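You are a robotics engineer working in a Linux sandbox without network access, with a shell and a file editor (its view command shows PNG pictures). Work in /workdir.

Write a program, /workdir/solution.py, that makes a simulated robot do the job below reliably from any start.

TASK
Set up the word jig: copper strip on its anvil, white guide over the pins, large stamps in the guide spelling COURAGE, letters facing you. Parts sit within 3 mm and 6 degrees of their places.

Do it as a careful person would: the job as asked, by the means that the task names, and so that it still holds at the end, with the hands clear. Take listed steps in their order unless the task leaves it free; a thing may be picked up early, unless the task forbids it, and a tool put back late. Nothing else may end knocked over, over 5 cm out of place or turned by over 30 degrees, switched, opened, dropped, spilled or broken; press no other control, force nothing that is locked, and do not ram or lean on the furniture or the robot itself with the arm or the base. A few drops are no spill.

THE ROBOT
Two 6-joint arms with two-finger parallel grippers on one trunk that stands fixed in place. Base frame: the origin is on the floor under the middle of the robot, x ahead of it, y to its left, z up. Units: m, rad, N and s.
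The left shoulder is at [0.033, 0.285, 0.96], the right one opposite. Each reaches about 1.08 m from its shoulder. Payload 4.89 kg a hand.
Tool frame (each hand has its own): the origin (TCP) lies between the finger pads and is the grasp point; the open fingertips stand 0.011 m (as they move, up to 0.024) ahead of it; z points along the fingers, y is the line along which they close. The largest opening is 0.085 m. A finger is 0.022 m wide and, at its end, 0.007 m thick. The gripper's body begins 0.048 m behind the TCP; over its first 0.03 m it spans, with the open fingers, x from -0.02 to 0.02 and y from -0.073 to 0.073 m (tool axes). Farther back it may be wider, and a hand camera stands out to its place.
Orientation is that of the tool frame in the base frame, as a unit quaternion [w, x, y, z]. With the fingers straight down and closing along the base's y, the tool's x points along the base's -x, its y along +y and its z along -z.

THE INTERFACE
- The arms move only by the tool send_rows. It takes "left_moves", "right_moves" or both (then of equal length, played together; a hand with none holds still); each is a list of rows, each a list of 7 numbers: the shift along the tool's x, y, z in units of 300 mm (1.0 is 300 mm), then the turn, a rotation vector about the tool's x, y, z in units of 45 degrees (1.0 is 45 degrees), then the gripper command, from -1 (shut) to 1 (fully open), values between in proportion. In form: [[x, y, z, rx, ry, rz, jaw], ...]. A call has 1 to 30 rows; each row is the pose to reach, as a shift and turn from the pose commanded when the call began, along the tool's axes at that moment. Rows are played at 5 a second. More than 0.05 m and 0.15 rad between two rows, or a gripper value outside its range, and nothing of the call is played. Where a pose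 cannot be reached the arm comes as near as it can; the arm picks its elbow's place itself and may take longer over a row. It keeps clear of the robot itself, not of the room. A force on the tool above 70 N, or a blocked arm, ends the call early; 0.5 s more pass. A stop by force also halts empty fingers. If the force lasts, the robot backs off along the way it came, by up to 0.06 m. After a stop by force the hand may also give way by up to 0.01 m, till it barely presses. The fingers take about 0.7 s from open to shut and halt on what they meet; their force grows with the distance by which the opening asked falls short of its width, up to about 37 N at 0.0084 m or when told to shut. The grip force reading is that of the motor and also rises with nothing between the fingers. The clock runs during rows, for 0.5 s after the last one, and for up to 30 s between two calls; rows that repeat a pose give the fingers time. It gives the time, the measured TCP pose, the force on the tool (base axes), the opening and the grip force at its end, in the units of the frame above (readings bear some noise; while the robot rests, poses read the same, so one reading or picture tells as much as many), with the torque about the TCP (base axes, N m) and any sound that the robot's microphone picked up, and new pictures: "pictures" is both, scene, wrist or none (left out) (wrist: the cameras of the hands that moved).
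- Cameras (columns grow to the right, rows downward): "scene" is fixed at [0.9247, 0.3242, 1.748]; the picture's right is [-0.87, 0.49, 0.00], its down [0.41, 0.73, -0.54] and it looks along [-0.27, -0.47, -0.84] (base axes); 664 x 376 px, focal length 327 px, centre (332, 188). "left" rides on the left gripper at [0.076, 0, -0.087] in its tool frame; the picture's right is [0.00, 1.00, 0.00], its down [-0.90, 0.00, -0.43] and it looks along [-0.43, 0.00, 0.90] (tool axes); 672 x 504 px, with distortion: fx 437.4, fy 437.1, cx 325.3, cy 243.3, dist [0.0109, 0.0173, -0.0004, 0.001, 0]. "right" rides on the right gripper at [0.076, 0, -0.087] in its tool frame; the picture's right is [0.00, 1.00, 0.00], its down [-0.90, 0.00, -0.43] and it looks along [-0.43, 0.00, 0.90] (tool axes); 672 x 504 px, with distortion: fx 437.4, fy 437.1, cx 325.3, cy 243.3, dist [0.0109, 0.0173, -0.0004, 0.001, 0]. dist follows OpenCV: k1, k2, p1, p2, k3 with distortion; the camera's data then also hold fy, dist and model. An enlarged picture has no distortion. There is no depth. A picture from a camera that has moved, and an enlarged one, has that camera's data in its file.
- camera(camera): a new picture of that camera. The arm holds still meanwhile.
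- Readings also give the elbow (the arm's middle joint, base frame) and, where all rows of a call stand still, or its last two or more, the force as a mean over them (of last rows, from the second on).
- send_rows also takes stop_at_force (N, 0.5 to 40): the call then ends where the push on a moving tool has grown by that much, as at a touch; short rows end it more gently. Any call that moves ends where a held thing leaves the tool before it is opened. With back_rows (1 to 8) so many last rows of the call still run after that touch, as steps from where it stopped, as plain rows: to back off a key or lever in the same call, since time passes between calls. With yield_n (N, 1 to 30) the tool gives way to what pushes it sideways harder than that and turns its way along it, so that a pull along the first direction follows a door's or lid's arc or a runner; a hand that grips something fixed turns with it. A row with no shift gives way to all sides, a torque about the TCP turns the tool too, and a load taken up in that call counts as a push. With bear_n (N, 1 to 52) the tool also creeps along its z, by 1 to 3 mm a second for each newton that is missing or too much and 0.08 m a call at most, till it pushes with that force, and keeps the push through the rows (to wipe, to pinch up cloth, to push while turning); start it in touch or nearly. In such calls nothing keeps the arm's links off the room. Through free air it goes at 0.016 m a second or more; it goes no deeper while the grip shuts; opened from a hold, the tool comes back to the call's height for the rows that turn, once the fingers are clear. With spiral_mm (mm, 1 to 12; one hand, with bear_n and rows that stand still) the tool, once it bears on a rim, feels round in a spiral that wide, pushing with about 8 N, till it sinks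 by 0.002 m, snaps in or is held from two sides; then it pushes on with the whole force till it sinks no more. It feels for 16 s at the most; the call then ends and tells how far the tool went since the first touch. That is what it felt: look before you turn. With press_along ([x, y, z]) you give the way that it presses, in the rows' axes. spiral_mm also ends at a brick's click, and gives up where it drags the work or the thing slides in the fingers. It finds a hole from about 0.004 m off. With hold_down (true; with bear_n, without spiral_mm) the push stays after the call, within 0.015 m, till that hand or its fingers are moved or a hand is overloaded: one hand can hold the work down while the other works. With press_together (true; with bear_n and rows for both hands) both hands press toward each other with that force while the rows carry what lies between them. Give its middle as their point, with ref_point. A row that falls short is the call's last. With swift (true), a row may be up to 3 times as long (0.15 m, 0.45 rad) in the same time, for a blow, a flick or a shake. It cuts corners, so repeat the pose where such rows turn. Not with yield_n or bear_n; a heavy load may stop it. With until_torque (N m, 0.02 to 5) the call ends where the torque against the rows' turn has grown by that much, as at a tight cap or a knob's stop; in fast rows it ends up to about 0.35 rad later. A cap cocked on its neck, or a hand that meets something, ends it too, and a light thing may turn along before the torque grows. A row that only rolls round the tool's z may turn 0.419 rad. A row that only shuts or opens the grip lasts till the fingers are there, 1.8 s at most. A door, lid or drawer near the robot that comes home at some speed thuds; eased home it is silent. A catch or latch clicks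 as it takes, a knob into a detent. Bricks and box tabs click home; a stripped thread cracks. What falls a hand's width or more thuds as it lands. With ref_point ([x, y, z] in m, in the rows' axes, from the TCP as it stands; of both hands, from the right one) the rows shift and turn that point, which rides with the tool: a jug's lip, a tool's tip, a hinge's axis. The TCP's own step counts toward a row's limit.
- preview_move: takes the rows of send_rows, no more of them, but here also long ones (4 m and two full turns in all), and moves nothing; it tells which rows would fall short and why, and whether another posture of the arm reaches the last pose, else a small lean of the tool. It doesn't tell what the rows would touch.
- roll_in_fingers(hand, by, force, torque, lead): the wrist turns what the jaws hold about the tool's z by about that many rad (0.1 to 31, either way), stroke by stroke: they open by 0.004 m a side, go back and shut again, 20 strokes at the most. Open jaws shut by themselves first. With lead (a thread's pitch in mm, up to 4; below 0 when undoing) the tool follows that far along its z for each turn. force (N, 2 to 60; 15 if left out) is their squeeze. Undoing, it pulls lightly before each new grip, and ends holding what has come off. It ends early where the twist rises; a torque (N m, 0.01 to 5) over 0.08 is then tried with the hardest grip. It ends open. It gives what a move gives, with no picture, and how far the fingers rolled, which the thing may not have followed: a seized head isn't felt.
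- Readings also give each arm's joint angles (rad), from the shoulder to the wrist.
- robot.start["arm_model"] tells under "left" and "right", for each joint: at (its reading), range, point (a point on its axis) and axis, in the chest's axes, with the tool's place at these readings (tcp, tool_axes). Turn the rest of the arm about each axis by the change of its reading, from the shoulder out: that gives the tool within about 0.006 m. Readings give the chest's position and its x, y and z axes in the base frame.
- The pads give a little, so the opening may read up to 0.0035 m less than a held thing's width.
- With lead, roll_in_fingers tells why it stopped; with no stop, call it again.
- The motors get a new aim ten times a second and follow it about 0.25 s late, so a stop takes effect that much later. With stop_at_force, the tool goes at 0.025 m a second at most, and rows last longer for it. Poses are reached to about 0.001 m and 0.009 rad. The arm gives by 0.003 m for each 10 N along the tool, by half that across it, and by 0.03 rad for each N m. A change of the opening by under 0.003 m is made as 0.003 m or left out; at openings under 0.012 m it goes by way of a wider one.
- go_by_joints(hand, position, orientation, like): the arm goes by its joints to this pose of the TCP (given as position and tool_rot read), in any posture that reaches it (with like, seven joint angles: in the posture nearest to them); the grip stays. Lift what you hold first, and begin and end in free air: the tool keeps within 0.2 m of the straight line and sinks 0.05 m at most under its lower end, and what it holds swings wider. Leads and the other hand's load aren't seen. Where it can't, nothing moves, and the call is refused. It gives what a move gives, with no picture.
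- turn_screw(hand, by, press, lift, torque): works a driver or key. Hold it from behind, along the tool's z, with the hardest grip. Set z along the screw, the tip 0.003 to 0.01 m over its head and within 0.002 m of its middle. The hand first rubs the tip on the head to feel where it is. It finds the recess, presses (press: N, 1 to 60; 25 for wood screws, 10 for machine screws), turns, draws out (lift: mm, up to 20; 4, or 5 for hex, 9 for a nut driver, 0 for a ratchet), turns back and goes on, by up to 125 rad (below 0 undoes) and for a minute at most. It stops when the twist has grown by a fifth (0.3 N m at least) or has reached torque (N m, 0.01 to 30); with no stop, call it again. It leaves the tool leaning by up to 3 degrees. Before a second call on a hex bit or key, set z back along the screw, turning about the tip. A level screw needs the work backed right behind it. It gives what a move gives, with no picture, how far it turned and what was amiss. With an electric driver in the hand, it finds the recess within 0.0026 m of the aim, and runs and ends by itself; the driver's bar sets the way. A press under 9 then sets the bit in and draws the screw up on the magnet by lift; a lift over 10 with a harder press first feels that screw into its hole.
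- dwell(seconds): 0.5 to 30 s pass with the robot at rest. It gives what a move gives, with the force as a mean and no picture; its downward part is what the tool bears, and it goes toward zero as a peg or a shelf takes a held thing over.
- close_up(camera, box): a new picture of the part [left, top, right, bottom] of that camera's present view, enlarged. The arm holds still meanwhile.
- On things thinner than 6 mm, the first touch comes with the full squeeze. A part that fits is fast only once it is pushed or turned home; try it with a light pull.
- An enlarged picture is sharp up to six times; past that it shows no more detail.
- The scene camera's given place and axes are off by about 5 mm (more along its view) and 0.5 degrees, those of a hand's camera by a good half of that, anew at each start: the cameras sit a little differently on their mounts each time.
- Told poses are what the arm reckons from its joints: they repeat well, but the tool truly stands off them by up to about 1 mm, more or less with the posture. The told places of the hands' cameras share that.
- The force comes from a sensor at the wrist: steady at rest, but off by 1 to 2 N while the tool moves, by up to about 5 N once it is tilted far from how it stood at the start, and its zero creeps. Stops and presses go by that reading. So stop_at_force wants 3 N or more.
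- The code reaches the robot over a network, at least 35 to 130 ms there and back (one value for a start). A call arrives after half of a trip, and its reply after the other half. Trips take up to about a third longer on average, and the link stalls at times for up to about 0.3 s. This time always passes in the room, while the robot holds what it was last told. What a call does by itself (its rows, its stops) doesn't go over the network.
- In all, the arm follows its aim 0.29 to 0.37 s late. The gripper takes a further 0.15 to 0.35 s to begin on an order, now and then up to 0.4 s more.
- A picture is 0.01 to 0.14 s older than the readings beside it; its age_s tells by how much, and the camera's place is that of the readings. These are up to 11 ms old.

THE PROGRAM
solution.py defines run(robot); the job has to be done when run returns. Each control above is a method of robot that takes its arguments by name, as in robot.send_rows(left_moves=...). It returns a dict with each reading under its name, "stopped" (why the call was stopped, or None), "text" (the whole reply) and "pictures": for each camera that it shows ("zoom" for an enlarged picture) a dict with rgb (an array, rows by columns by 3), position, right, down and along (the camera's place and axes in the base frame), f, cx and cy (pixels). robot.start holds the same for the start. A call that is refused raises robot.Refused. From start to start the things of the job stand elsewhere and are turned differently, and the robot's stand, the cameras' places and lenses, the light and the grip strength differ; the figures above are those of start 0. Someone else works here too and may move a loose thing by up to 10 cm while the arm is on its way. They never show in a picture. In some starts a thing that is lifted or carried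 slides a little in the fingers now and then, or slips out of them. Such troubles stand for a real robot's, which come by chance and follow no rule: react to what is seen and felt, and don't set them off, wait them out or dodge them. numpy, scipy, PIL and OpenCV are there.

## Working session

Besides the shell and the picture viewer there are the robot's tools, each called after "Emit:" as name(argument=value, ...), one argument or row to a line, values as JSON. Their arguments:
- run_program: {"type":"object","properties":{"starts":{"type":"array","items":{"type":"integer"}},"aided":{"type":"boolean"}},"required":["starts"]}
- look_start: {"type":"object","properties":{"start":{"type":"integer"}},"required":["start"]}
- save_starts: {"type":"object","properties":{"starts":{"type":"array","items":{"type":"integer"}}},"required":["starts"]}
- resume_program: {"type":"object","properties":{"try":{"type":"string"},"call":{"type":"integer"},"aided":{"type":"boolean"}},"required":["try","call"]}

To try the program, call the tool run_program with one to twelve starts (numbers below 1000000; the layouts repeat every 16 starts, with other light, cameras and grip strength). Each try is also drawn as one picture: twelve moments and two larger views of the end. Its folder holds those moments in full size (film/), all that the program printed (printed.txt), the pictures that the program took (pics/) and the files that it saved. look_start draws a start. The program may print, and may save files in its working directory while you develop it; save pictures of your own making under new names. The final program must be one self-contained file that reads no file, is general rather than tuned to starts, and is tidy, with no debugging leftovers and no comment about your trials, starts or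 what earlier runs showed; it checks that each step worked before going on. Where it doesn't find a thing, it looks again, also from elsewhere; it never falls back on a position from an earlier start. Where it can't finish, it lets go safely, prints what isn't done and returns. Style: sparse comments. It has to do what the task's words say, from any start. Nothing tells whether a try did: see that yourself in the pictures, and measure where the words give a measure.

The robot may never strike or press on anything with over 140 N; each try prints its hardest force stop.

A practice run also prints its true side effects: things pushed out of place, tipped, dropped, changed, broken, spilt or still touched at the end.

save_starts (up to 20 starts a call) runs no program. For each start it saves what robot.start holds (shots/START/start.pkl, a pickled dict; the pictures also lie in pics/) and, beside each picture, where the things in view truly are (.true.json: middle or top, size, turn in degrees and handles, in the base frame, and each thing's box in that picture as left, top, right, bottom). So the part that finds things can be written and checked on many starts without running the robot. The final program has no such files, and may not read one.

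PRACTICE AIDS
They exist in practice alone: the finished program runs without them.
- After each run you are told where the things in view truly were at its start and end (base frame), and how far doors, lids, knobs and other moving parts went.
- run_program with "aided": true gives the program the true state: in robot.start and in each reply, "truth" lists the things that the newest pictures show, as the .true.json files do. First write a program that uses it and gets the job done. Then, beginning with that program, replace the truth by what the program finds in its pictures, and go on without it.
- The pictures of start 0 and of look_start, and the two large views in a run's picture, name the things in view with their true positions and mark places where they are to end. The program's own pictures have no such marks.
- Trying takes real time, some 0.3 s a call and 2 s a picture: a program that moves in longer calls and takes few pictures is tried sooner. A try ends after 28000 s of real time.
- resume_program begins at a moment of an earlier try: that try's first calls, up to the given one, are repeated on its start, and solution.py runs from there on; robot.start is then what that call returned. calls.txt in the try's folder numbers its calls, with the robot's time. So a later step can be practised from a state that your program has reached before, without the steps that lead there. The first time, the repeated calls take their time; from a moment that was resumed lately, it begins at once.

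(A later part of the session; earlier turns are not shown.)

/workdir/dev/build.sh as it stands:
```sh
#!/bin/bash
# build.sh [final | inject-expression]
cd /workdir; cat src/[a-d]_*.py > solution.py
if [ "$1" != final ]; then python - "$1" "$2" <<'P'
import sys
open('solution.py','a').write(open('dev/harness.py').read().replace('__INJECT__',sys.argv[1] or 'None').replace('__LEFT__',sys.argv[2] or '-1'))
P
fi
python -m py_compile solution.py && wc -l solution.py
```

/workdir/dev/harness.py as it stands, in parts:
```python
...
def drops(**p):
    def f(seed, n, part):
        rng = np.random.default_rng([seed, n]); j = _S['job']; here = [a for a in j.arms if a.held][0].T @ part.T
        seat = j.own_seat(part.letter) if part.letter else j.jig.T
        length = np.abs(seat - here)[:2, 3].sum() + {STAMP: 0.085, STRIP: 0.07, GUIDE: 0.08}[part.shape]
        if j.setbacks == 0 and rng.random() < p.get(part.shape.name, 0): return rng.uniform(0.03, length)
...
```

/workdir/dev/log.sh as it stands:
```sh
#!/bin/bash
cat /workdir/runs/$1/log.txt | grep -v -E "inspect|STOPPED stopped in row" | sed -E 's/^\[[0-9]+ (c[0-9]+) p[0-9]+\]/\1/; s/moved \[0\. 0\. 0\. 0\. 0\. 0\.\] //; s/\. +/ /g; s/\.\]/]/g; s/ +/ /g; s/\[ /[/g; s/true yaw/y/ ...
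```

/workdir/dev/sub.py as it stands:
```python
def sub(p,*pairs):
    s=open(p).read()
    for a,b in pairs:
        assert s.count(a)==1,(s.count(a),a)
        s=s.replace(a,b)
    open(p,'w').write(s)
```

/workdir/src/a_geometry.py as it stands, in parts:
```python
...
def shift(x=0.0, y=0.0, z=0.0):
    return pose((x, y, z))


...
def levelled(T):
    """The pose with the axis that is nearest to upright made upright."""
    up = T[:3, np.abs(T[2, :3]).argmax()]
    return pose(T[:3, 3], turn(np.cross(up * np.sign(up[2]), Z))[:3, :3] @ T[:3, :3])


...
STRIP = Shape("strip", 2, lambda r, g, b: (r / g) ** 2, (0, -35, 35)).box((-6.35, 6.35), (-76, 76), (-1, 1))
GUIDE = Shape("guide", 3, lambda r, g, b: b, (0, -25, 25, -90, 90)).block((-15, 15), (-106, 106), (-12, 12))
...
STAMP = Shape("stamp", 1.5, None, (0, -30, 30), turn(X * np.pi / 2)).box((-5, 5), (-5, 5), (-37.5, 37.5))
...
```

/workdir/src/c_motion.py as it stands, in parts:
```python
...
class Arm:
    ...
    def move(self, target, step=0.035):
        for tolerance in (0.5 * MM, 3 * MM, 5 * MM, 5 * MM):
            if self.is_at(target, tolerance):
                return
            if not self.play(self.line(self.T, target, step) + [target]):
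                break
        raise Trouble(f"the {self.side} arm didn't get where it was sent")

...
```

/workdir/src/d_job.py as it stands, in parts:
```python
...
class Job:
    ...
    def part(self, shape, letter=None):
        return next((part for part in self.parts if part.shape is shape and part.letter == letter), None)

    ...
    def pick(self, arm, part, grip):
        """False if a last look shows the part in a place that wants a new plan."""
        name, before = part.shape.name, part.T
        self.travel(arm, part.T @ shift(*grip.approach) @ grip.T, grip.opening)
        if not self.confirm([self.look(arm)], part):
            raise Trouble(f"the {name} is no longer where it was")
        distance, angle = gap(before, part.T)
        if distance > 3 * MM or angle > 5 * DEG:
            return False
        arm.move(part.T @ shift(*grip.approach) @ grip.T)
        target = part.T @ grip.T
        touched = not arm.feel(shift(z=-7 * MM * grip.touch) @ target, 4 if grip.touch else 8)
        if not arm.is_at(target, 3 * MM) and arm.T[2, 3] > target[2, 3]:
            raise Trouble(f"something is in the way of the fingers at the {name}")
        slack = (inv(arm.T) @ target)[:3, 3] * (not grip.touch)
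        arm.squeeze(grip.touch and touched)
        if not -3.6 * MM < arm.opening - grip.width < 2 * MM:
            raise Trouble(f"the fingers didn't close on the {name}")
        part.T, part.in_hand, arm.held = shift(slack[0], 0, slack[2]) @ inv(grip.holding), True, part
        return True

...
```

```bash
cd /workdir && dev/log.sh 020_start46 | tail -n +4; dev/log.sh 017_start45 | sed -n '8,32p' | cut -c1-140
```

```text
c30 candidates strip 0.71@2 0.14@26 0.09@158 0.08@167
c40 examine strip True fit0.95 from [787 -89 808] to [786 -90 809] r[0 2 -0] err[0.3 0.4 -0.9] y -91.0 tilt 0 axis [1 100 0]
c57 plan strip none 2.1s
c57 plan strip right cost 13.5 open 22 depth 2 z [-1 82 -57] cam [3 57 82] tip [0 -51.6 10.5] goal [740 -107 820] 1.9s
c62 confirm strip True n174 s0.74>0.92 moved [0.3 -0.4 0 0.1 -0.2 -0.1] [787 -90 809] r[0 2 -1] err[0.6 -0.1 -0.8] y -91.0 tilt 0
c64 felt 4 short by [0.3 -0.1 4.3]
[330 c67] >>> Setback: the strip slipped out of the fingers.
c82 bench s0.74 [0 0] s0.58 [0 0]
c82 confirm guide True n556 s0.75>0.75 [845 101 820] r[-0 0 -0] err[0.3 0.7 -0.9] y -90.0 tilt 0
c82 candidates strip 0.73@2 0.38@40 0.19@41 0.12@25
c91 examine strip True fit0.95 from [785 -88 808] to [784 -88 809] r[0 2 -2] err[-0.6 0.5 -0.8] y -92.0 tilt 0 axis [3 100 0]
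c99 plan strip none 2.1s
c99 plan strip right cost 12.9 open 31 depth 2 z [0 82 -57] cam [4 57 82] tip [-0 -51.6 10.5] goal [740 -107 820] 2.0s
c103 confirm strip True n174 s0.71>0.93 moved [0.4 -0.4 -0.1 0.2 -0.2 -0 ] [785 -89 809] r[0 2 -2] err[-0.2 0.1 -1 ] y -92.0 tilt 0
c105 felt 4 short by [0.5 0.4 4.5]
[416 c107] >>> Setback: the fingers didn't close on the strip.
c122 bench s0.73 [0 0] s0.63 [0 0]
c122 confirm guide True n603 s0.78>0.78 [845 101 820] r[-0 0 -0] err[0.3 0.7 -0.9] y -90.0 tilt 0
c122 confirm strip True n691 s0.02>0.91 moved [-3.9 1.2 -0.8 -0.1 -1.2 -0.3] [781 -88 808] r[0 0 -2] err[-0.2 0.4 -1.7] y -92.0 tilt 0
c131 plan strip right cost 11.7 open 22 depth 2 z [1 62 -79] cam [3 78 62] tip [-0 -38.7 8.3] goal [745 100 836] 1.7s
c135 confirm strip True n174 s0.87>0.92 moved [-0 -0.8 0.6 0.8 -0.2 0.1] [781 -88 809] r[1 0 -2] err[-0.2 -0.4 -1.1] y -92.0 tilt 0
c137 felt 4 short by [-0.3 0.2 4.9]
c147 held strip s0.83 w12.4 moved [-0.1 -2 -7.3 -6.3 0 0.1] [802 99 853] r[-6 0 -0] err[1.1 -1 -1.6] y -90.0 tilt 8
c160 confirm strip True n348 s0.58>0.87 moved [-0.7 0.5 0.7 -0 1.9 0 ] [745 101 837] r[-0 2 0] err[0.5 -0 -0.9] y -90.0 tilt 0
[504 c160] >>> enough
c160 end 332s real, cpu 94
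c65 INJECTED DROP strip
[153 c69] >>> Setback: the strip slipped out of the fingers.
c85 confirm guide True n1282 s0.67>0.73 moved [0.3 0.4 -0.9 -0 -0.4 -0 ] [795 -50 821] r[0 -0 -0] err[-0.1 0.4 -0 ] y -90.0 tilt 0
c85 candidates strip 0.67@1 0.15@191 0.08@157 0.07@143
c94 examine strip True fit0.94 from [737 -221 810] to [737 -221 810] r[-0 1 0] err[-0.9 1.2 0.3] y -90.0 tilt 0 axis [-0 100 -0]
c102 plan strip right cost 8.8 open 22 depth 2 z [-1 -50 -86] cam [-1 86 -50] tip [0 12.9 7 ] goal [695 -50 838] 1.6s
c106 confirm strip True n174 s0.80>0.93 moved [0.2 1.1 0.1 0.2 -0.1 0 ] [737 -220 810] r[0 1 0] err[-0.7 2.3 0.4] y -90.0 tilt 0
c108 felt 4 short by [0.5 -0.1 3.9]
[240 c113] >>> Setback: the strip slipped out of the fingers.
c128 confirm guide True n1437 s0.72>0.72 [795 -50 821] r[0 -0 -0] err[-0.1 0.4 -0 ] y -90.0 tilt 0
c128 candidates strip 0.67@1 0.14@140 0.12@157 0.09@137
c137 examine strip True fit0.94 from [738 -183 810] to [737 -182 810] r[-0 1 0] err[-0.8 0.6 0.3] y -90.0 tilt 0 axis [-1 100 -0]
c145 plan strip right cost 8.6 open 22 depth 2 z [-1 -50 -86] cam [1 -86 50] tip [0 -25.8 7 ] goal [695 -50 838] 1.1s
c148 confirm strip True n121 s0.81>0.91 moved [0.1 -0.9 -0.1 0.2 -0 0.1] [737 -183 810] r[-0 1 1] err[-0.6 -0.3 0.2] y -90.0 tilt 0
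c150 felt 4 short by [0.5 1.1 4.1]
c158 held strip s0.80 w12.4 moved [-0.1 -1 -0.2 -0.4 -0 -0.1] [752 -49 902] r[0 -1 180] err[0 0.3 0.4] y 90.0 tilt 2
c171 confirm strip True n348 s0.83>0.91 moved [0.3 -0.5 0.5 0.1 -1.2 -0.1] [694 -49 838] r[2 0 180] err[-0.8 1 0.2] y 90.0 tilt 0
c171 plan guide right cost 0.5 open 48 depth 18 z [1 0 -100] cam [-0 -100 -0] tip [-0 -0 -6] goal [695 -50 857] 0.1s
c174 confirm guide True n242 s0.76>0.83 moved [-0.1 0.1 0.3 -0.3 1.2 -0 ] [795 -49 821] r[-0 1 -0] err[-0.2 0.5 0.3] y -90.0 tilt 0
c178 INJECTED DROP guide
[366 c182] >>> Setback: the guide slipped out of the fingers.
c197 confirm strip True n690 s0.68>0.81 moved [-0.1 -0.2 -0.9 -0.3 -1 0 ] [694 -49 837] r[3 -0 180] err[-0.7 1.2 -0.8] y 90.0 tilt 0
c197 candidates guide 0.48@0 0.35@36 0.18@60 0.11@88
c206 examine guide True fit0.82 from [751 -49 821] to [751 -49 822] r[-0 0 -1] err[-0.1 -0.1 0.7] y -91.0 tilt 0 axis [2 100 -0]
c206 plan guide right cost 1.2 open 48 depth 9 z [-0 -17 -98] cam [2 98 -17] tip [0 -0 4.9] goal [695 -50 857] 0.4s
```

```bash
cd /workdir && python - <<'E'
exec(open('dev/sub.py').read())
sub('src/d_job.py',
('''        arm.move(part.T @ shift(*grip.approach) @ grip.T)
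        target =''','''        if grip.touch:
            part.T = levelled(part.T)
        arm.move(part.T @ shift(*grip.approach) @ grip.T)
        target ='''))
sub('dev/harness.py',("{STAMP: 0.085, STRIP: 0.07, GUIDE: 0.08}","{STAMP: 0.085, STRIP: 0.14, GUIDE: 0.09}"))
E
dev/build.sh 'drops(strip=1, guide=1, stamp=0.0)' 7
```

```text
1574 solution.py
```

Emit:
run_program(
  starts=[51,52,53,54,55,56],
  aided=true,
)

```text
start 51: the program ran to its end; ended at 321 s after 137 calls; force stops 0; side effects: none; picture: runs/021_start51/film.png
truly, at the start (base frame, m): copper strip middle [0.79, -0.258, 0.822], turned -90.0 degrees; stamp guide middle [0.895, -0.05, 0.821], turned -90.0 degrees; large letter stamp middle [0.88, 0.174, 0.846], turned -90.0 degrees; large letter stamp middle [0.88, -0.242, 0.846], turned -90.0 degrees; large letter stamp middle [0.88, -0.306, 0.846], turned -90.0 degrees; large letter stamp middle [0.88, -0.274, 0.846], turned -90.0 degrees; large letter stamp middle [0.88, 0.206, 0.846], turned -90.0 degrees; large letter stamp middle [0.88, 0.11, 0.846], turned -90.0 degrees; large letter stamp middle [0.88, 0.142, 0.846], turned -90.0 degrees; spare letter stamp middle [0.88, -0.21, 0.846], turned -90.0 degrees; word jig middle [0.795, -0.05, 0.842], turned -90.0 degrees; blue work board middle [0.835, -0.05, 0.815], turned -90.0 degrees
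truly, at the end (base frame, m): copper strip middle [0.816, -0.05, 0.826], turned -90.0 degrees; stamp guide middle [0.895, -0.05, 0.821], turned -90.0 degrees; large letter stamp middle [0.88, 0.174, 0.846], turned -90.0 degrees; large letter stamp middle [0.88, -0.242, 0.846], turned -90.0 degrees; large letter stamp middle [0.88, -0.306, 0.846], turned -90.0 degrees; large letter stamp middle [0.88, -0.274, 0.846], turned -90.0 degrees; large letter stamp middle [0.88, 0.206, 0.846], turned -90.0 degrees; large letter stamp middle [0.88, 0.11, 0.846], turned -90.0 degrees; large letter stamp middle [0.88, 0.142, 0.846], turned -90.0 degrees
truly, parts that move: silverware drawer slides from 0 (shut) to 330 (open) mm: 0 at the start, 0 to 0 on the way, 0 at the end; silver blank length turns from 0 (shut) to 75 (open) degrees: 0 at the start, 0 to 0 on the way, 0 at the end; tool drawer slides from 0 (shut) to 330 (open) mm: 0 at the start, 0 to 0 on the way, 0 at the end
Setback: the strip slipped out of the fingers.
Setback: there is no way to take the strip.
Setback: there is no way to take the strip.
Setback: there is no way to take the strip.
Not in place: the strip, the guide, C, O, U, R, A, G, E.

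start 52: the program ran to its end; ended at 549 s after 240 calls; force stops 0; side effects: none; picture: runs/021_start52/film.png
truly, at the start (base frame, m): copper strip middle [0.74, -0.258, 0.822], turned -90.0 degrees; stamp guide middle [0.895, 0.107, 0.818], turned 100.0 degrees; large letter stamp middle [0.83, 0.174, 0.846], turned -90.0 degrees; large letter stamp middle [0.83, -0.242, 0.846], turned -90.0 degrees; large letter stamp middle [0.83, -0.306, 0.846], turned -90.0 degrees; large letter stamp middle [0.83, -0.274, 0.846], turned -90.0 degrees; large letter stamp middle [0.83, 0.206, 0.846], turned -90.0 degrees; large letter stamp middle [0.83, 0.11, 0.846], turned -90.0 degrees; large letter stamp middle [0.83, 0.142, 0.846], turned -90.0 degrees; spare letter stamp middle [0.83, -0.21, 0.846], turned -90.0 degrees; word jig middle [0.745, -0.05, 0.842], turned -90.0 degrees; blue work board middle [0.785, -0.05, 0.815], turned -90.0 degrees; finished cuff bracelet middle [0.952, 0.25, 0.803], turned -10.0 degrees; brass key tag middle [0.945, 0.35, 0.801], turned -85.0 degrees
truly, at the end (base frame, m): copper strip middle [0.745, -0.05, 0.838], turned -90.0 degrees; stamp guide middle [0.745, -0.05, 0.857], turned 90.0 degrees; large letter stamp middle [0.83, 0.174, 0.846], turned -90.0 degrees; large letter stamp middle [0.83, -0.242, 0.846], turned -90.0 degrees; large letter stamp middle [0.83, -0.306, 0.846], turned -90.0 degrees; large letter stamp middle [0.83, -0.274, 0.846], turned -90.0 degrees; large letter stamp middle [0.83, 0.206, 0.846], turned -90.0 degrees; large letter stamp middle [0.83, 0.11, 0.846], turned -90.0 degrees; large letter stamp middle [0.83, 0.142, 0.846], turned -90.0 degrees; word jig middle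 [0.745, -0.05, 0.842], turned -90.0 degrees; blue work board middle [0.785, -0.05, 0.815], turned -90.0 degrees; spare letter stamp middle [0.83, -0.21, 0.846], turned -90.0 degrees; silverware drawer middle [0.855, -0.05, 0.674], slid to 0.0 (shut 0.0, open 0.33); small letter stamp middle [0.97, 0.021, 0.803], turned -82.0 degrees; notebook page middle [1.016, -0.118, 0.811], its own corners [[0.914, -0.043, 0.811], [0.912, -0.189, 0.811], [1.117, -0.193, 0.811], [1.119, -0.047, 0.811]], 100% lying open; spiral notebook middle [1.019, -0.115, 0.807], turned 89.0 degrees
truly, parts that move: silverware drawer slides from 0 (shut) to 330 (open) mm: 0 at the start, 0 to 0 on the way, 0 at the end; silver blank length turns from 0 (shut) to 75 (open) degrees: 0 at the start, 0 to 0 on the way, 0 at the end; silver blank length turns from 0 (shut) to 75 (open) degrees: 0 at the start, 0 to 0 on the way, 0 at the end; silver blank length turns from 0 (shut) to 75 (open) degrees: 0 at the start, 0 to 0 on the way, 0 at the end; silver blank length turns from 0 (shut) to 75 (open) degrees: 0 at the start, 0 to 0 on the way, 0 at the end; tool drawer slides from 0 (shut) to 330 (open) mm: 0 at the start, 0 to 0 on the way, 0 at the end
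Setback: the strip slipped out of the fingers.
Setback: the strip slipped out of the fingers.
Setback: the guide slipped out of the fingers.
enough

start 53: the program ran to its end; ended at 466 s after 217 calls; force stops 0; side effects: none; picture: runs/021_start53/film.png
truly, at the start (base frame, m): copper strip middle [0.69, -0.158, 0.822], turned -90.0 degrees; stamp guide middle [0.626, -0.115, 0.817], turned -88.0 degrees; large letter stamp middle [0.78, 0.274, 0.846], turned -90.0 degrees; large letter stamp middle [0.78, -0.142, 0.846], turned -90.0 degrees; large letter stamp middle [0.78, -0.206, 0.846], turned -90.0 degrees; large letter stamp middle [0.78, -0.174, 0.846], turned -90.0 degrees; large letter stamp middle [0.78, 0.306, 0.846], turned -90.0 degrees; large letter stamp middle [0.78, 0.21, 0.846], turned -90.0 degrees; large letter stamp middle [0.78, 0.242, 0.846], turned -90.0 degrees; spare letter stamp middle [0.78, -0.11, 0.846], turned -90.0 degrees; word jig middle [0.695, 0.05, 0.842], turned -90.0 degrees; blue work board middle [0.735, 0.05, 0.815], turned -90.0 degrees
truly, at the end (base frame, m): copper strip middle [0.695, 0.049, 0.838], turned -90.0 degrees; stamp guide middle [0.695, 0.05, 0.857], turned -90.0 degrees; large letter stamp middle [0.78, 0.274, 0.846], turned -90.0 degrees; large letter stamp middle [0.78, -0.142, 0.846], turned -90.0 degrees; large letter stamp middle [0.78, -0.206, 0.846], turned -90.0 degrees; large letter stamp middle [0.78, -0.174, 0.846], turned -90.0 degrees; large letter stamp middle [0.78, 0.306, 0.846], turned -90.0 degrees; large letter stamp middle [0.78, 0.21, 0.846], turned -90.0 degrees; large letter stamp middle [0.78, 0.242, 0.846], turned -90.0 degrees; word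 jig middle [0.695, 0.05, 0.842], turned -90.0 degrees; blue work board middle [0.735, 0.05, 0.815], turned -90.0 degrees; spare letter stamp middle [0.78, -0.11, 0.846], turned -90.0 degrees; small letter stamp middle [0.92, 0.121, 0.803], turned -82.0 degrees; silverware drawer middle [0.805, 0.05, 0.674], slid to 0.0 (shut 0.0, open 0.33); small letter stamp middle [0.915, 0.153, 0.803], turned -96.0 degrees; heart stamp middle [0.945, 0.093, 0.803], turned -87.0 degrees
truly, parts that move: silverware drawer slides from 0 (shut) to 330 (open) mm: 0 at the start, 0 to 0 on the way, 0 at the end; silver blank length turns from 0 (shut) to 75 (open) degrees: 0 at the start, 0 to 0 on the way, 0 at the end; tool drawer slides from 0 (shut) to 330 (open) mm: 0 at the start, 0 to 0 on the way, 0 at the end
Setback: the strip slipped out of the fingers.
Setback: the guide slipped out of the fingers.
enough

start 54: the program ran to its end; ended at 397 s after 181 calls; force stops 0; side effects: none; picture: runs/021_start54/film.png
truly, at the start (base frame, m): copper strip middle [0.74, -0.208, 0.822], turned -90.0 degrees; stamp guide middle [0.845, 0.0, 0.821], turned -90.0 degrees; large letter stamp middle [0.83, 0.224, 0.846], turned -90.0 degrees; large letter stamp middle [0.83, -0.192, 0.846], turned -90.0 degrees; large letter stamp middle [0.83, -0.256, 0.846], turned -90.0 degrees; large letter stamp middle [0.83, -0.224, 0.846], turned -90.0 degrees; large letter stamp middle [0.83, 0.256, 0.846], turned -90.0 degrees; large letter stamp middle [0.83, 0.16, 0.846], turned -90.0 degrees; large letter stamp middle [0.83, 0.192, 0.846], turned -90.0 degrees; spare letter stamp middle [0.83, -0.16, 0.846], turned -90.0 degrees; word jig middle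 [0.745, 0.0, 0.842], turned -90.0 degrees; finished cuff bracelet middle [0.952, 0.3, 0.803], turned -10.0 degrees; blue work board middle [0.785, 0.0, 0.815], turned -90.0 degrees; brass key tag middle [0.945, 0.4, 0.801], turned -85.0 degrees; small letter stamp middle [0.965, 0.103, 0.803], turned -96.0 degrees
truly, at the end (base frame, m): stamp guide middle [0.745, 0.0, 0.857], turned -90.0 degrees; large letter stamp middle [0.83, 0.224, 0.846], turned -90.0 degrees; large letter stamp middle [0.83, -0.192, 0.846], turned -90.0 degrees; large letter stamp middle [0.83, -0.256, 0.846], turned -90.0 degrees; large letter stamp middle [0.83, -0.224, 0.846], turned -90.0 degrees; large letter stamp middle [0.83, 0.256, 0.846], turned -90.0 degrees; large letter stamp middle [0.83, 0.16, 0.846], turned -90.0 degrees; large letter stamp middle [0.83, 0.192, 0.846], turned -90.0 degrees; word jig middle [0.745, 0.0, 0.842], turned -90.0 degrees; blue work board middle [0.785, 0.0, 0.815], turned -90.0 degrees; spare letter stamp middle [0.83, -0.16, 0.846], turned -90.0 degrees; small letter stamp middle [0.97, 0.071, 0.803], turned -82.0 degrees; small letter stamp middle [0.965, 0.103, 0.803], turned -96.0 degrees; silverware drawer middle [0.855, 0.0, 0.674], slid to 0.0 (shut 0.0, open 0.33); heart stamp middle [0.995, 0.043, 0.803], turned -87.0 degrees; notebook page middle [1.016, -0.068, 0.811], its own corners [[0.914, 0.007, 0.811], [0.912, -0.139, 0.811], [1.117, -0.143, 0.811], [1.119, 0.003, 0.811]], 100% lying open
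truly, parts that move: silverware drawer slides from 0 (shut) to 330 (open) mm: 0 at the start, 0 to 0 on the way, 0 at the end; silver blank length turns from 0 (shut) to 75 (open) degrees: 0 at the start, 0 to 0 on the way, 0 at the end; tool drawer slides from 0 (shut) to 330 (open) mm: 0 at the start, 0 to 0 on the way, 0 at the end
Setback: the strip slipped out of the fingers.
Setback: the guide slipped out of the fingers.
enough

start 55: the program ran to its end; ended at 440 s after 187 calls; force stops 0; side effects: none; picture: runs/021_start55/film.png
truly, at the start (base frame, m): copper strip middle [0.79, -0.108, 0.822], turned -90.0 degrees; stamp guide middle [0.895, 0.1, 0.821], turned -90.0 degrees; large letter stamp middle [0.88, 0.324, 0.846], turned -90.0 degrees; large letter stamp middle [0.88, -0.092, 0.846], turned -90.0 degrees; large letter stamp middle [0.88, -0.156, 0.846], turned -90.0 degrees; large letter stamp middle [0.88, -0.124, 0.846], turned -90.0 degrees; large letter stamp middle [0.88, 0.356, 0.846], turned -90.0 degrees; large letter stamp middle [0.88, 0.26, 0.846], turned -90.0 degrees; large letter stamp middle [0.88, 0.292, 0.846], turned -90.0 degrees; spare letter stamp middle [0.88, -0.06, 0.846], turned -90.0 degrees; word jig middle [0.795, 0.1, 0.842], turned -90.0 degrees
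truly, at the end (base frame, m): copper strip middle [0.795, 0.099, 0.838], turned 90.0 degrees; stamp guide middle [0.795, 0.1, 0.857], turned 90.0 degrees; large letter stamp middle [0.88, 0.324, 0.846], turned -90.0 degrees; large letter stamp middle [0.88, -0.092, 0.846], turned -90.0 degrees; large letter stamp middle [0.88, -0.156, 0.846], turned -90.0 degrees; large letter stamp middle [0.88, -0.124, 0.846], turned -90.0 degrees; large letter stamp middle [0.88, 0.356, 0.846], turned -90.0 degrees; large letter stamp middle [0.88, 0.26, 0.846], turned -90.0 degrees; large letter stamp middle [0.88, 0.292, 0.846], turned -90.0 degrees; word jig middle [0.795, 0.1, 0.842], turned -90.0 degrees; blue work board middle [0.835, 0.1, 0.815], turned -90.0 degrees; spare letter stamp middle [0.88, -0.06, 0.846], turned -90.0 degrees; small letter stamp middle [1.02, 0.171, 0.803], turned -82.0 degrees; silverware drawer middle [0.905, 0.1, 0.674], slid to 0.0 (shut 0.0, open 0.33); notebook page middle [1.066, 0.032, 0.811], its own corners [[0.965, 0.107, 0.811], [0.962, -0.039, 0.811], [1.167, -0.043, 0.811], [1.169, 0.103, 0.811]], 100% lying open; spiral notebook middle [1.069, 0.035, 0.807], turned 89.0 degrees
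truly, parts that move: silverware drawer slides from 0 (shut) to 330 (open) mm: 0 at the start, 0 to 0 on the way, 0 at the end; silver blank length turns from 0 (shut) to 75 (open) degrees: 0 at the start, 0 to 0 on the way, 0 at the end; stock drawer slides from 0 (shut) to 330 (open) mm: 0 at the start, 0 to 0 on the way, 0 at the end; silver blank length turns from 0 (shut) to 75 (open) degrees: 0 at the start, 0 to 0 on the way, 0 at the end; silver blank length turns from 0 (shut) to 75 (open) degrees: 0 at the start, 0 to 0 on the way, 0 at the end; tool drawer slides from 0 (shut) to 330 (open) mm: 0 at the start, 0 to 0 on the way, 0 at the end
Setback: the strip slipped out of the fingers.
Setback: the guide slipped out of the fingers.
enough

start 56: the program ran to its end; ended at 370 s after 173 calls; force stops 0; side effects: none; picture: runs/021_start56/film.png
truly, at the start (base frame, m): copper strip middle [0.69, -0.158, 0.822], turned -90.0 degrees; stamp guide middle [0.795, 0.05, 0.821], turned -90.0 degrees; large letter stamp middle [0.78, 0.274, 0.846], turned -90.0 degrees; large letter stamp middle [0.78, -0.142, 0.846], turned -90.0 degrees; large letter stamp middle [0.78, -0.206, 0.846], turned -90.0 degrees; large letter stamp middle [0.78, -0.174, 0.846], turned -90.0 degrees; large letter stamp middle [0.78, 0.306, 0.846], turned -90.0 degrees; large letter stamp middle [0.78, 0.21, 0.846], turned -90.0 degrees; large letter stamp middle [0.78, 0.242, 0.846], turned -90.0 degrees; spare letter stamp middle [0.78, -0.11, 0.846], turned -90.0 degrees; word jig middle [0.695, 0.05, 0.842], turned -90.0 degrees; blue work board middle [0.735, 0.05, 0.815], turned -90.0 degrees; finished cuff bracelet middle [0.902, 0.351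, 0.803], turned -10.0 degrees
truly, at the end (base frame, m): copper strip middle [0.695, 0.049, 0.838], turned -90.0 degrees; stamp guide middle [0.695, 0.05, 0.857], turned -90.0 degrees; large letter stamp middle [0.78, 0.274, 0.846], turned -90.0 degrees; large letter stamp middle [0.78, -0.142, 0.846], turned -90.0 degrees; large letter stamp middle [0.78, -0.206, 0.846], turned -90.0 degrees; large letter stamp middle [0.78, -0.174, 0.846], turned -90.0 degrees; large letter stamp middle [0.78, 0.306, 0.846], turned -90.0 degrees; large letter stamp middle [0.78, 0.21, 0.846], turned -90.0 degrees; large letter stamp middle [0.78, 0.242, 0.846], turned -90.0 degrees; word jig middle [0.695, 0.05, 0.842], turned -90.0 degrees; blue work board middle [0.735, 0.05, 0.815], turned -90.0 degrees; spare letter stamp middle [0.78, -0.11, 0.846], turned -90.0 degrees; silverware drawer middle [0.805, 0.05, 0.674], slid to 0.0 (shut 0.0, open 0.33); small letter stamp middle [0.92, 0.121, 0.803], turned -82.0 degrees; small letter stamp middle [0.915, 0.153, 0.803], turned -96.0 degrees; heart stamp middle [0.945, 0.093, 0.803], turned -87.0 degrees
truly, parts that move: punch lever turns from 0 (shut) to 80 (open) degrees: -0 at the start, -0 to -0 on the way, -0 at the end; silverware drawer slides from 0 (shut) to 330 (open) mm: 0 at the start, 0 to 0 on the way, 0 at the end; silver blank length turns from 0 (shut) to 75 (open) degrees: 0 at the start, 0 to 0 on the way, 0 at the end; tool drawer slides from 0 (shut) to 330 (open) mm: 0 at the start, 0 to 0 on the way, 0 at the end
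Setback: the strip slipped out of the fingers.
Setback: there is no way to take the strip.
enough
```

```bash
cd /workdir && for s in 51 52 53 54 55 56; do echo "== $s"; dev/log.sh 021_start$s | awk '/INJECT/{on=1} on' | grep -E "INJECT|Setback|examine|plan|felt [49]|False" | sed -E 's/from \[[^]]*\] to //; s/ cam \[[^]]*\]//; s/ axis.*//; s/ [0-9.]+s$//' | cut -c1-125 | head -14; done
```

```text
== 51
c70 INJECTED DROP strip
[177 c74] >>> Setback: the strip slipped out of the fingers.
c98 examine strip False fit0.84 [818 -50 824] r[-2 -37 -0] err[2.2 -0.5 -1.9] y -90.0 tilt 0
c106 examine strip True fit0.86 [816 -51 827] r[-0 -12 0] err[0.5 -0.7 0.8] y -90.0 tilt 0
c106 plan strip none
c106 plan strip none
[248 c106] >>> Setback: there is no way to take the strip.
c119 plan strip none
c119 plan strip none
[275 c119] >>> Setback: there is no way to take the strip.
c133 plan strip none
c133 plan strip none
[306 c133] >>> Setback: there is no way to take the strip.
== 52
c63 INJECTED DROP strip
[171 c67] >>> Setback: the strip slipped out of the fingers.
c92 examine strip True fit0.94 [788 -204 810] r[0 2 0] err[0.4 0.1 -0.4] y -90.0 tilt 0
c100 plan strip right cost 8.2 open 22 depth 2 z [-3 -50 -87] tip [0 -0 7] goal [746 -50 837]
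c106 felt 4 short by [-0.1 0.2 4.7]
[279 c115] >>> Setback: the strip slipped out of the fingers.
c138 examine strip True fit0.94 [813 -90 818] r[3 12 28] err[0.5 0.7 -0.2] y -62.0 tilt 12
c145 plan strip right cost 2.9 open 31 depth 7 z [-13 -16 -98] tip [-0 0 -4.1] goal [746 -50 837]
c168 plan guide left cost 0.6 open 48 depth 18 z [-11 -33 -94] tip [-0 0 -2.2] goal [746 -50 856]
c181 INJECTED DROP guide
[422 c184] >>> Setback: the guide slipped out of the fingers.
c208 examine guide True fit0.82 [787 106 821] r[-0 0 10] err[0.8 0.9 0.2] y 100.0 tilt 0
c216 plan guide right cost 7.5 open 48 depth 9 z [-13 70 -71] tip [0 -52.2 10.8] goal [746 -50 856]
== 53
c70 INJECTED DROP strip
[173 c74] >>> Setback: the strip slipped out of the fingers.
c97 examine strip True fit0.95 [738 -125 808] r[0 1 -0] err[-0.1 0 -1.9] y -90.0 tilt 0
c105 plan strip none
c105 plan strip right cost 16.2 open 22 depth 2 z [-1 82 -57] tip [0 -64.5 10.5] goal [691 -158 819]
c111 felt 4 short by [-0.1 -0.1 4 ]
c129 plan strip right cost 3.0 open 31 depth 7 z [-1 0 -100] tip [-0 -0 -6] goal [695 50 835]
c154 plan guide right cost 0.7 open 48 depth 13 z [39 1 -92] tip [0 0 -1] goal [695 50 854]
c163 INJECTED DROP guide
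[350 c167] >>> Setback: the guide slipped out of the fingers.
c192 examine guide True fit0.71 [617 -117 811] r[-0 0 -0] err[0.4 0.7 -1.2] y -90.0 tilt 0
c192 plan guide left cost 0.7 open 48 depth 13 z [-0 -0 -100] tip [0 -0 -1] goal [695 50 854]
== 54
c67 INJECTED DROP strip
[170 c71] >>> Setback: the strip slipped out of the fingers.
c96 examine strip True fit0.92 [802 -59 811] r[-0 2 -0] err[-0.1 0.3 0.7] y -90.0 tilt 0
c103 plan strip left cost 8.1 open 22 depth 2 z [-4 -51 -86] tip [0 -12.9 7 ] goal [745 0 838]
c111 felt 4 short by [0.3 0.2 4.6]
c129 plan guide left cost 0.6 open 48 depth 18 z [-0 -34 -94] tip [-0 0 -2.2] goal [745 0 857]
c142 INJECTED DROP guide
[310 c146] >>> Setback: the guide slipped out of the fingers.
c174 examine guide True fit0.72 [745 0 857] r[0 0 0] err[0.4 0.3 0.1] y -90.0 tilt 0
== 55
c67 INJECTED DROP strip
[176 c71] >>> Setback: the strip slipped out of the fingers.
c93 examine strip True fit0.88 [776 -12 823] r[4 -5 38] err[0.7 0.2 -1.5] y -51.0 tilt 5
c101 plan strip right cost 6.2 open 31 depth 4 z [16 -5 -99] tip [0 38.7 -1.6] goal [796 100 838]
c127 plan guide left cost 0.6 open 48 depth 18 z [1 -34 -94] tip [-0 0 -2.2] goal [796 100 857]
c140 INJECTED DROP guide
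[326 c144] >>> Setback: the guide slipped out of the fingers.
c168 examine guide True fit0.81 [847 100 823] r[0 -0 3] err[0.5 0.2 1.7] y -87.0 tilt 0
c168 plan guide left cost 1.4 open 48 depth 7 z [0 0 -100] tip [-0 -0 5] goal [796 100 857]
== 56
c66 INJECTED DROP strip
[172 c70] >>> Setback: the strip slipped out of the fingers.
c95 examine strip True fit0.93 [736 -92 810] r[-0 1 0] err[-0 0 0.2] y -90.0 tilt 0
c103 plan strip none
c103 plan strip none
[246 c103] >>> Setback: there is no way to take the strip.
c124 plan strip left cost 8.1 open 22 depth 2 z [0 -50 -87] tip [-0 -12.9 7 ] goal [695 50 837]
c132 felt 4 short by [0 -0 3.8]
c154 plan guide left cost 0.5 open 48 depth 18 z [0 0 -100] tip [-0 -0 -6] goal [695 50 856]
c166 INJECTED DROP guide
```

```bash
cd /workdir && grep -h -H "\] bench \[" runs/0{10,11,12,13,17,21}_*/log.txt | sed -E 's#runs/([0-9]+)_start([0-9]+)/log.txt.* err#\2 #; s/true yaw.*support//; s/array//g; s/ +/ /g' | cut -c1-125; dev/log.sh 021_start53 | head -8
```

```text
17 [ 0.7 -0.1 -0.2] 0.69 0.68 [([-1.6, 1.3, -2.6, 0. , -0.3, 0.1]), ([ 1.3, -2.5, -5.3, -0.1, -0.1, 0.1])]
19 [ 0.4 0.1 -0.2] 0.67 0.65 [([ 0.6, -0.7, -2.3, -0.2, -0.2, -0.2]), ([-1.4, 1.4, -3.7, 0. , 0.1, 0.1])]
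22 [0.1 0.2 0.2] 0.72 0.72 [([-1.1, 0.5, 1.7, -0.3, -0. , 0.1]), ([ 0.9, -1.5, -0.3, 0.4, -0. , 0.1])]
23 [ 0.4 -0.5 -0.9] 0.7 0.65 [([ 1.8, -1.3, -6.8, -0. , 0.2, -0.4]), ([ 0.6, -2.1, 0.7, 0.2, 0.2, 0. ])]
30 [0.4 0.5 1.4] 0.69 0.7 [([-0.7, -1.4, -1.9, 0.4, 0.2, -0.3]), ([ 1.6, -2.2, 3.7, 0.4, 0.4, 0. ])]
31 [ 0.1 0.2 -0.1] 0.67 0.66 [([ 0.7, 0.6, 4.6, -0.1, -0. , -0.1]), ([-1.8, 0.6, 3.9, 0.2, 0.6, 0.2])]
23 [ 0.6 -0.4 -1.2] 0.66 0.65 [([ 1.8, -1.4, -6.8, -0. , 0.2, -0.4]), ([ 0.6, -2.1, 0.7, 0.2, 0.2, -0. ])]
30 [0.5 0.4 1.3] 0.69 0.69 [([-0.7, -1.3, -1.9, 0.4, 0.2, -0.3]), ([ 1.7, -2.2, 3.7, 0.4, 0.4, 0. ])]
33 [-0.1 0.1 -0.5] 0.65 0.66 [([ 0.1, 3.6, -4.1, -0. , 0.1, -0.3]), ([ 1.9, 1.4, 1.2, -0.1, 0.1, -0.2])]
34 [ 0.4 -0.3 -0.6] 0.67 0.71 [([-2.3, -0.1, 2. , 0.1, -0.1, 0.1]), ([ 3.9, -1.2, -2.2, 0. , 0.1, 0. ])]
35 [0.1 0.1 0.7] 0.67 0.69 [([ 0.6, -1. , 1.8, 0.3, -0.2, -0.1]), ([ 0.4, 2.9, -1. , 0.1, 0. , 0.1])]
38 [ 0.1 0.1 -0.3] 0.67 0.68 [([ 0.8, 1.9, 4.2, 0.1, -0.1, -0.1]), ([ 3.8, 3. , -3.5, 0. , 0.2, 0. ])]
39 [ 0.3 -0. -0.3] 0.7 0.7 [([ 5.7, -2.6, -1.6, -0. , -0.3, 0. ]), ([-3.1, -1. , 6.8, 0.2, 0.1, 0. ])]
40 [ 0.5 -0.6 -0. ] 0.69 0.7 [([-0.8, -0.5, 6.5, 0.3, -0. , -0.3]), ([ 0.3, 1.1, -0.1, 0.2, -0.1, -0.1])]
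41 [ 0.3 -0.3 -0.4] 0.68 0.7 [([-1.2, -1.7, 0.9, 0.1, -0.2, -0. ]), ([-0.8, -1.7, 5. , 0.3, 0. , 0.4])]
42 [ 0.2 0.3 -0.5] 0.68 0.67 [([ 0. , -1.6, -3.8, -0. , 0.1, -0. ]), ([-0.8, 1.8, -2.5, -0.1, 0.1, 0.1])]
43 [ 0.1 -0.1 -0.4] 0.68 0.71 [([-0.2, -0.6, -1.2, -0.1, -0.3, -0.3]), ([ 0.5, -0.5, -9.4, 0.1, 0.1, 0.3])]
44 [ 0.8 0.1 -1. ] 0.67 0.69 [([-0.3, -1.6, -2.1, 0.2, 0.3, 0.1]), ([ 0.9, -0.3, 1.2, 0.2, -0.1, 0. ])]
45 [-0.4 0.5 0.1] 0.65 0.68 [([-0.2, -1.1, 1.5, 0.2, -0.3, -0.2]), ([-0.2, -1.1, -8.9, 0.2, 0.3, -0.3])]
46 [ 0.4 0.3 -1. ] 0.71 0.7 [([-3. , -0.7, -3.8, 0.1, 0.1, 0.1]), ([ 1.5, 0.4, -2.9, 0.1, 0.1, 0.1])]
47 [ 0. 0.5 -0.5] 0.68 0.68 [([-0.4, 0.1, -5.6, 0.2, -0.3, -0.1]), ([-0.8, 0.3, 4.1, 0.2, 0. , -0.2])]
48 [ 0.5 0.2 -0.2] 0.69 0.73 [([-0.6, -0.9, 4.2, 0.3, -0.1, -0.3]), ([ 2.2, -2.6, -2.6, 0.3, -0.3, -0. ])]
49 [ 0.3 0.8 -0.5] 0.68 0.71 [([ 1.9, 1.9, -2.4, 0.4, -0.2, 0.1]), ([ 2.9, 2.4, -1.3, -0.3, 0.2, -0. ])]
50 [ 0.2 0.1 -1. ] 0.64 0.64 [([-1.3, 0.3, -4.1, 0.2, -0.1, 0.1]), ([0.1, 1. , 2.3, 0.1, 0.1, 0. ])]
51 [ 0.1 -0.4 0.1] 0.71 0.72 [([-0.7, 1. , 5.3, 0.1, -0.4, -0.1]), ([ 1.1, 0.2, -9. , -0. , 0.4, 0.2])]
52 [ 0.7 0.3 -0.3] 0.67 0.72 [([-0.4, 2.7, -3.5, -0.1, -0.2, 0.1]), ([-0.3, 0.7, 2.7, 0.2, -0.1, -0.2])]
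53 [ 0.3 0.2 -2.2] 0.64 0.74 [([ 0.8, -1.3, -0.4, 0.1, 0.1, 0.3]), ([-0.4, 0.2, -1.9, -0. , -0.1, 0.1])]
54 [0.3 0.1 0.2] 0.68 0.68 [([ 0.7, 0.1, 1.7, 0.3, -0.1, -0. ]), ([ 2.5, -2. , 3.3, -0. , 0.1, 0.1])]
55 [ 0.9 -0.2 0.8] 0.71 0.7 [([ 3.1, -2.8, 3.9, 0.2, -0.2, -0.2]), ([-0.7, -2. , -0.2, 0.4, 0.1, 0.1])]
56 [ 0.5 -0.4 -0.1] 0.65 0.65 [([ 1.1, 0.7, 3.8, 0.2, -0.3, -0. ]), ([ 2.1, 2.3, -10.9, 0.2, 0.2, 0.2])]
c17 bench [695 50 840] r[0 -0 0] err[0.3 0.2 -2.2] y -90.0 tilt 0 support 0.64 0.74 [array([0.8, -1.3, -0.4, 0.1, 0.1, 0.3]), array([-0.4, 0.2, -1.9, -0 , -0.1, 0.1])]
c17 candidates guide 0.42@2 0.15@187 0.15@71 0.13@58
c27 examine guide True fit0.65 from [626 -115 815] to [626 -115 816] r[0 -24 2] err[-0.3 -0.1 -0.8] y -88.0 tilt 24 axis [-3 100 -0]
c27 candidates strip 0.69@178 0.62@2 0.14@227 0.12@231
c35 examine strip False fit0.89 from [719 18 820] to [720 44 818] r[-0 -36 0] err[30.3 201.9 -4.4] y -90.0 tilt 0 axis [0 100 -1]
c43 examine strip True fit0.92 from [690 -157 820] to [690 -158 820] r[0 1 0] err[0.1 0.2 -1.8] y -90.0 tilt 0 axis [-0 100 0]
c60 plan strip right cost 2.9 open 31 depth 7 z [-2 -17 -99] cam [0 -99 17] tip [0 -0 -4.1] goal [695 50 835] 0.2s
c65 confirm strip True n174 s0.84>0.88 moved [0.1 -0.5 0.1 0 -0.3 -0 ] [690 -158 820] r[0 1 0] err[0.3 -0.2 -1.8] y -90.0 tilt 0
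```

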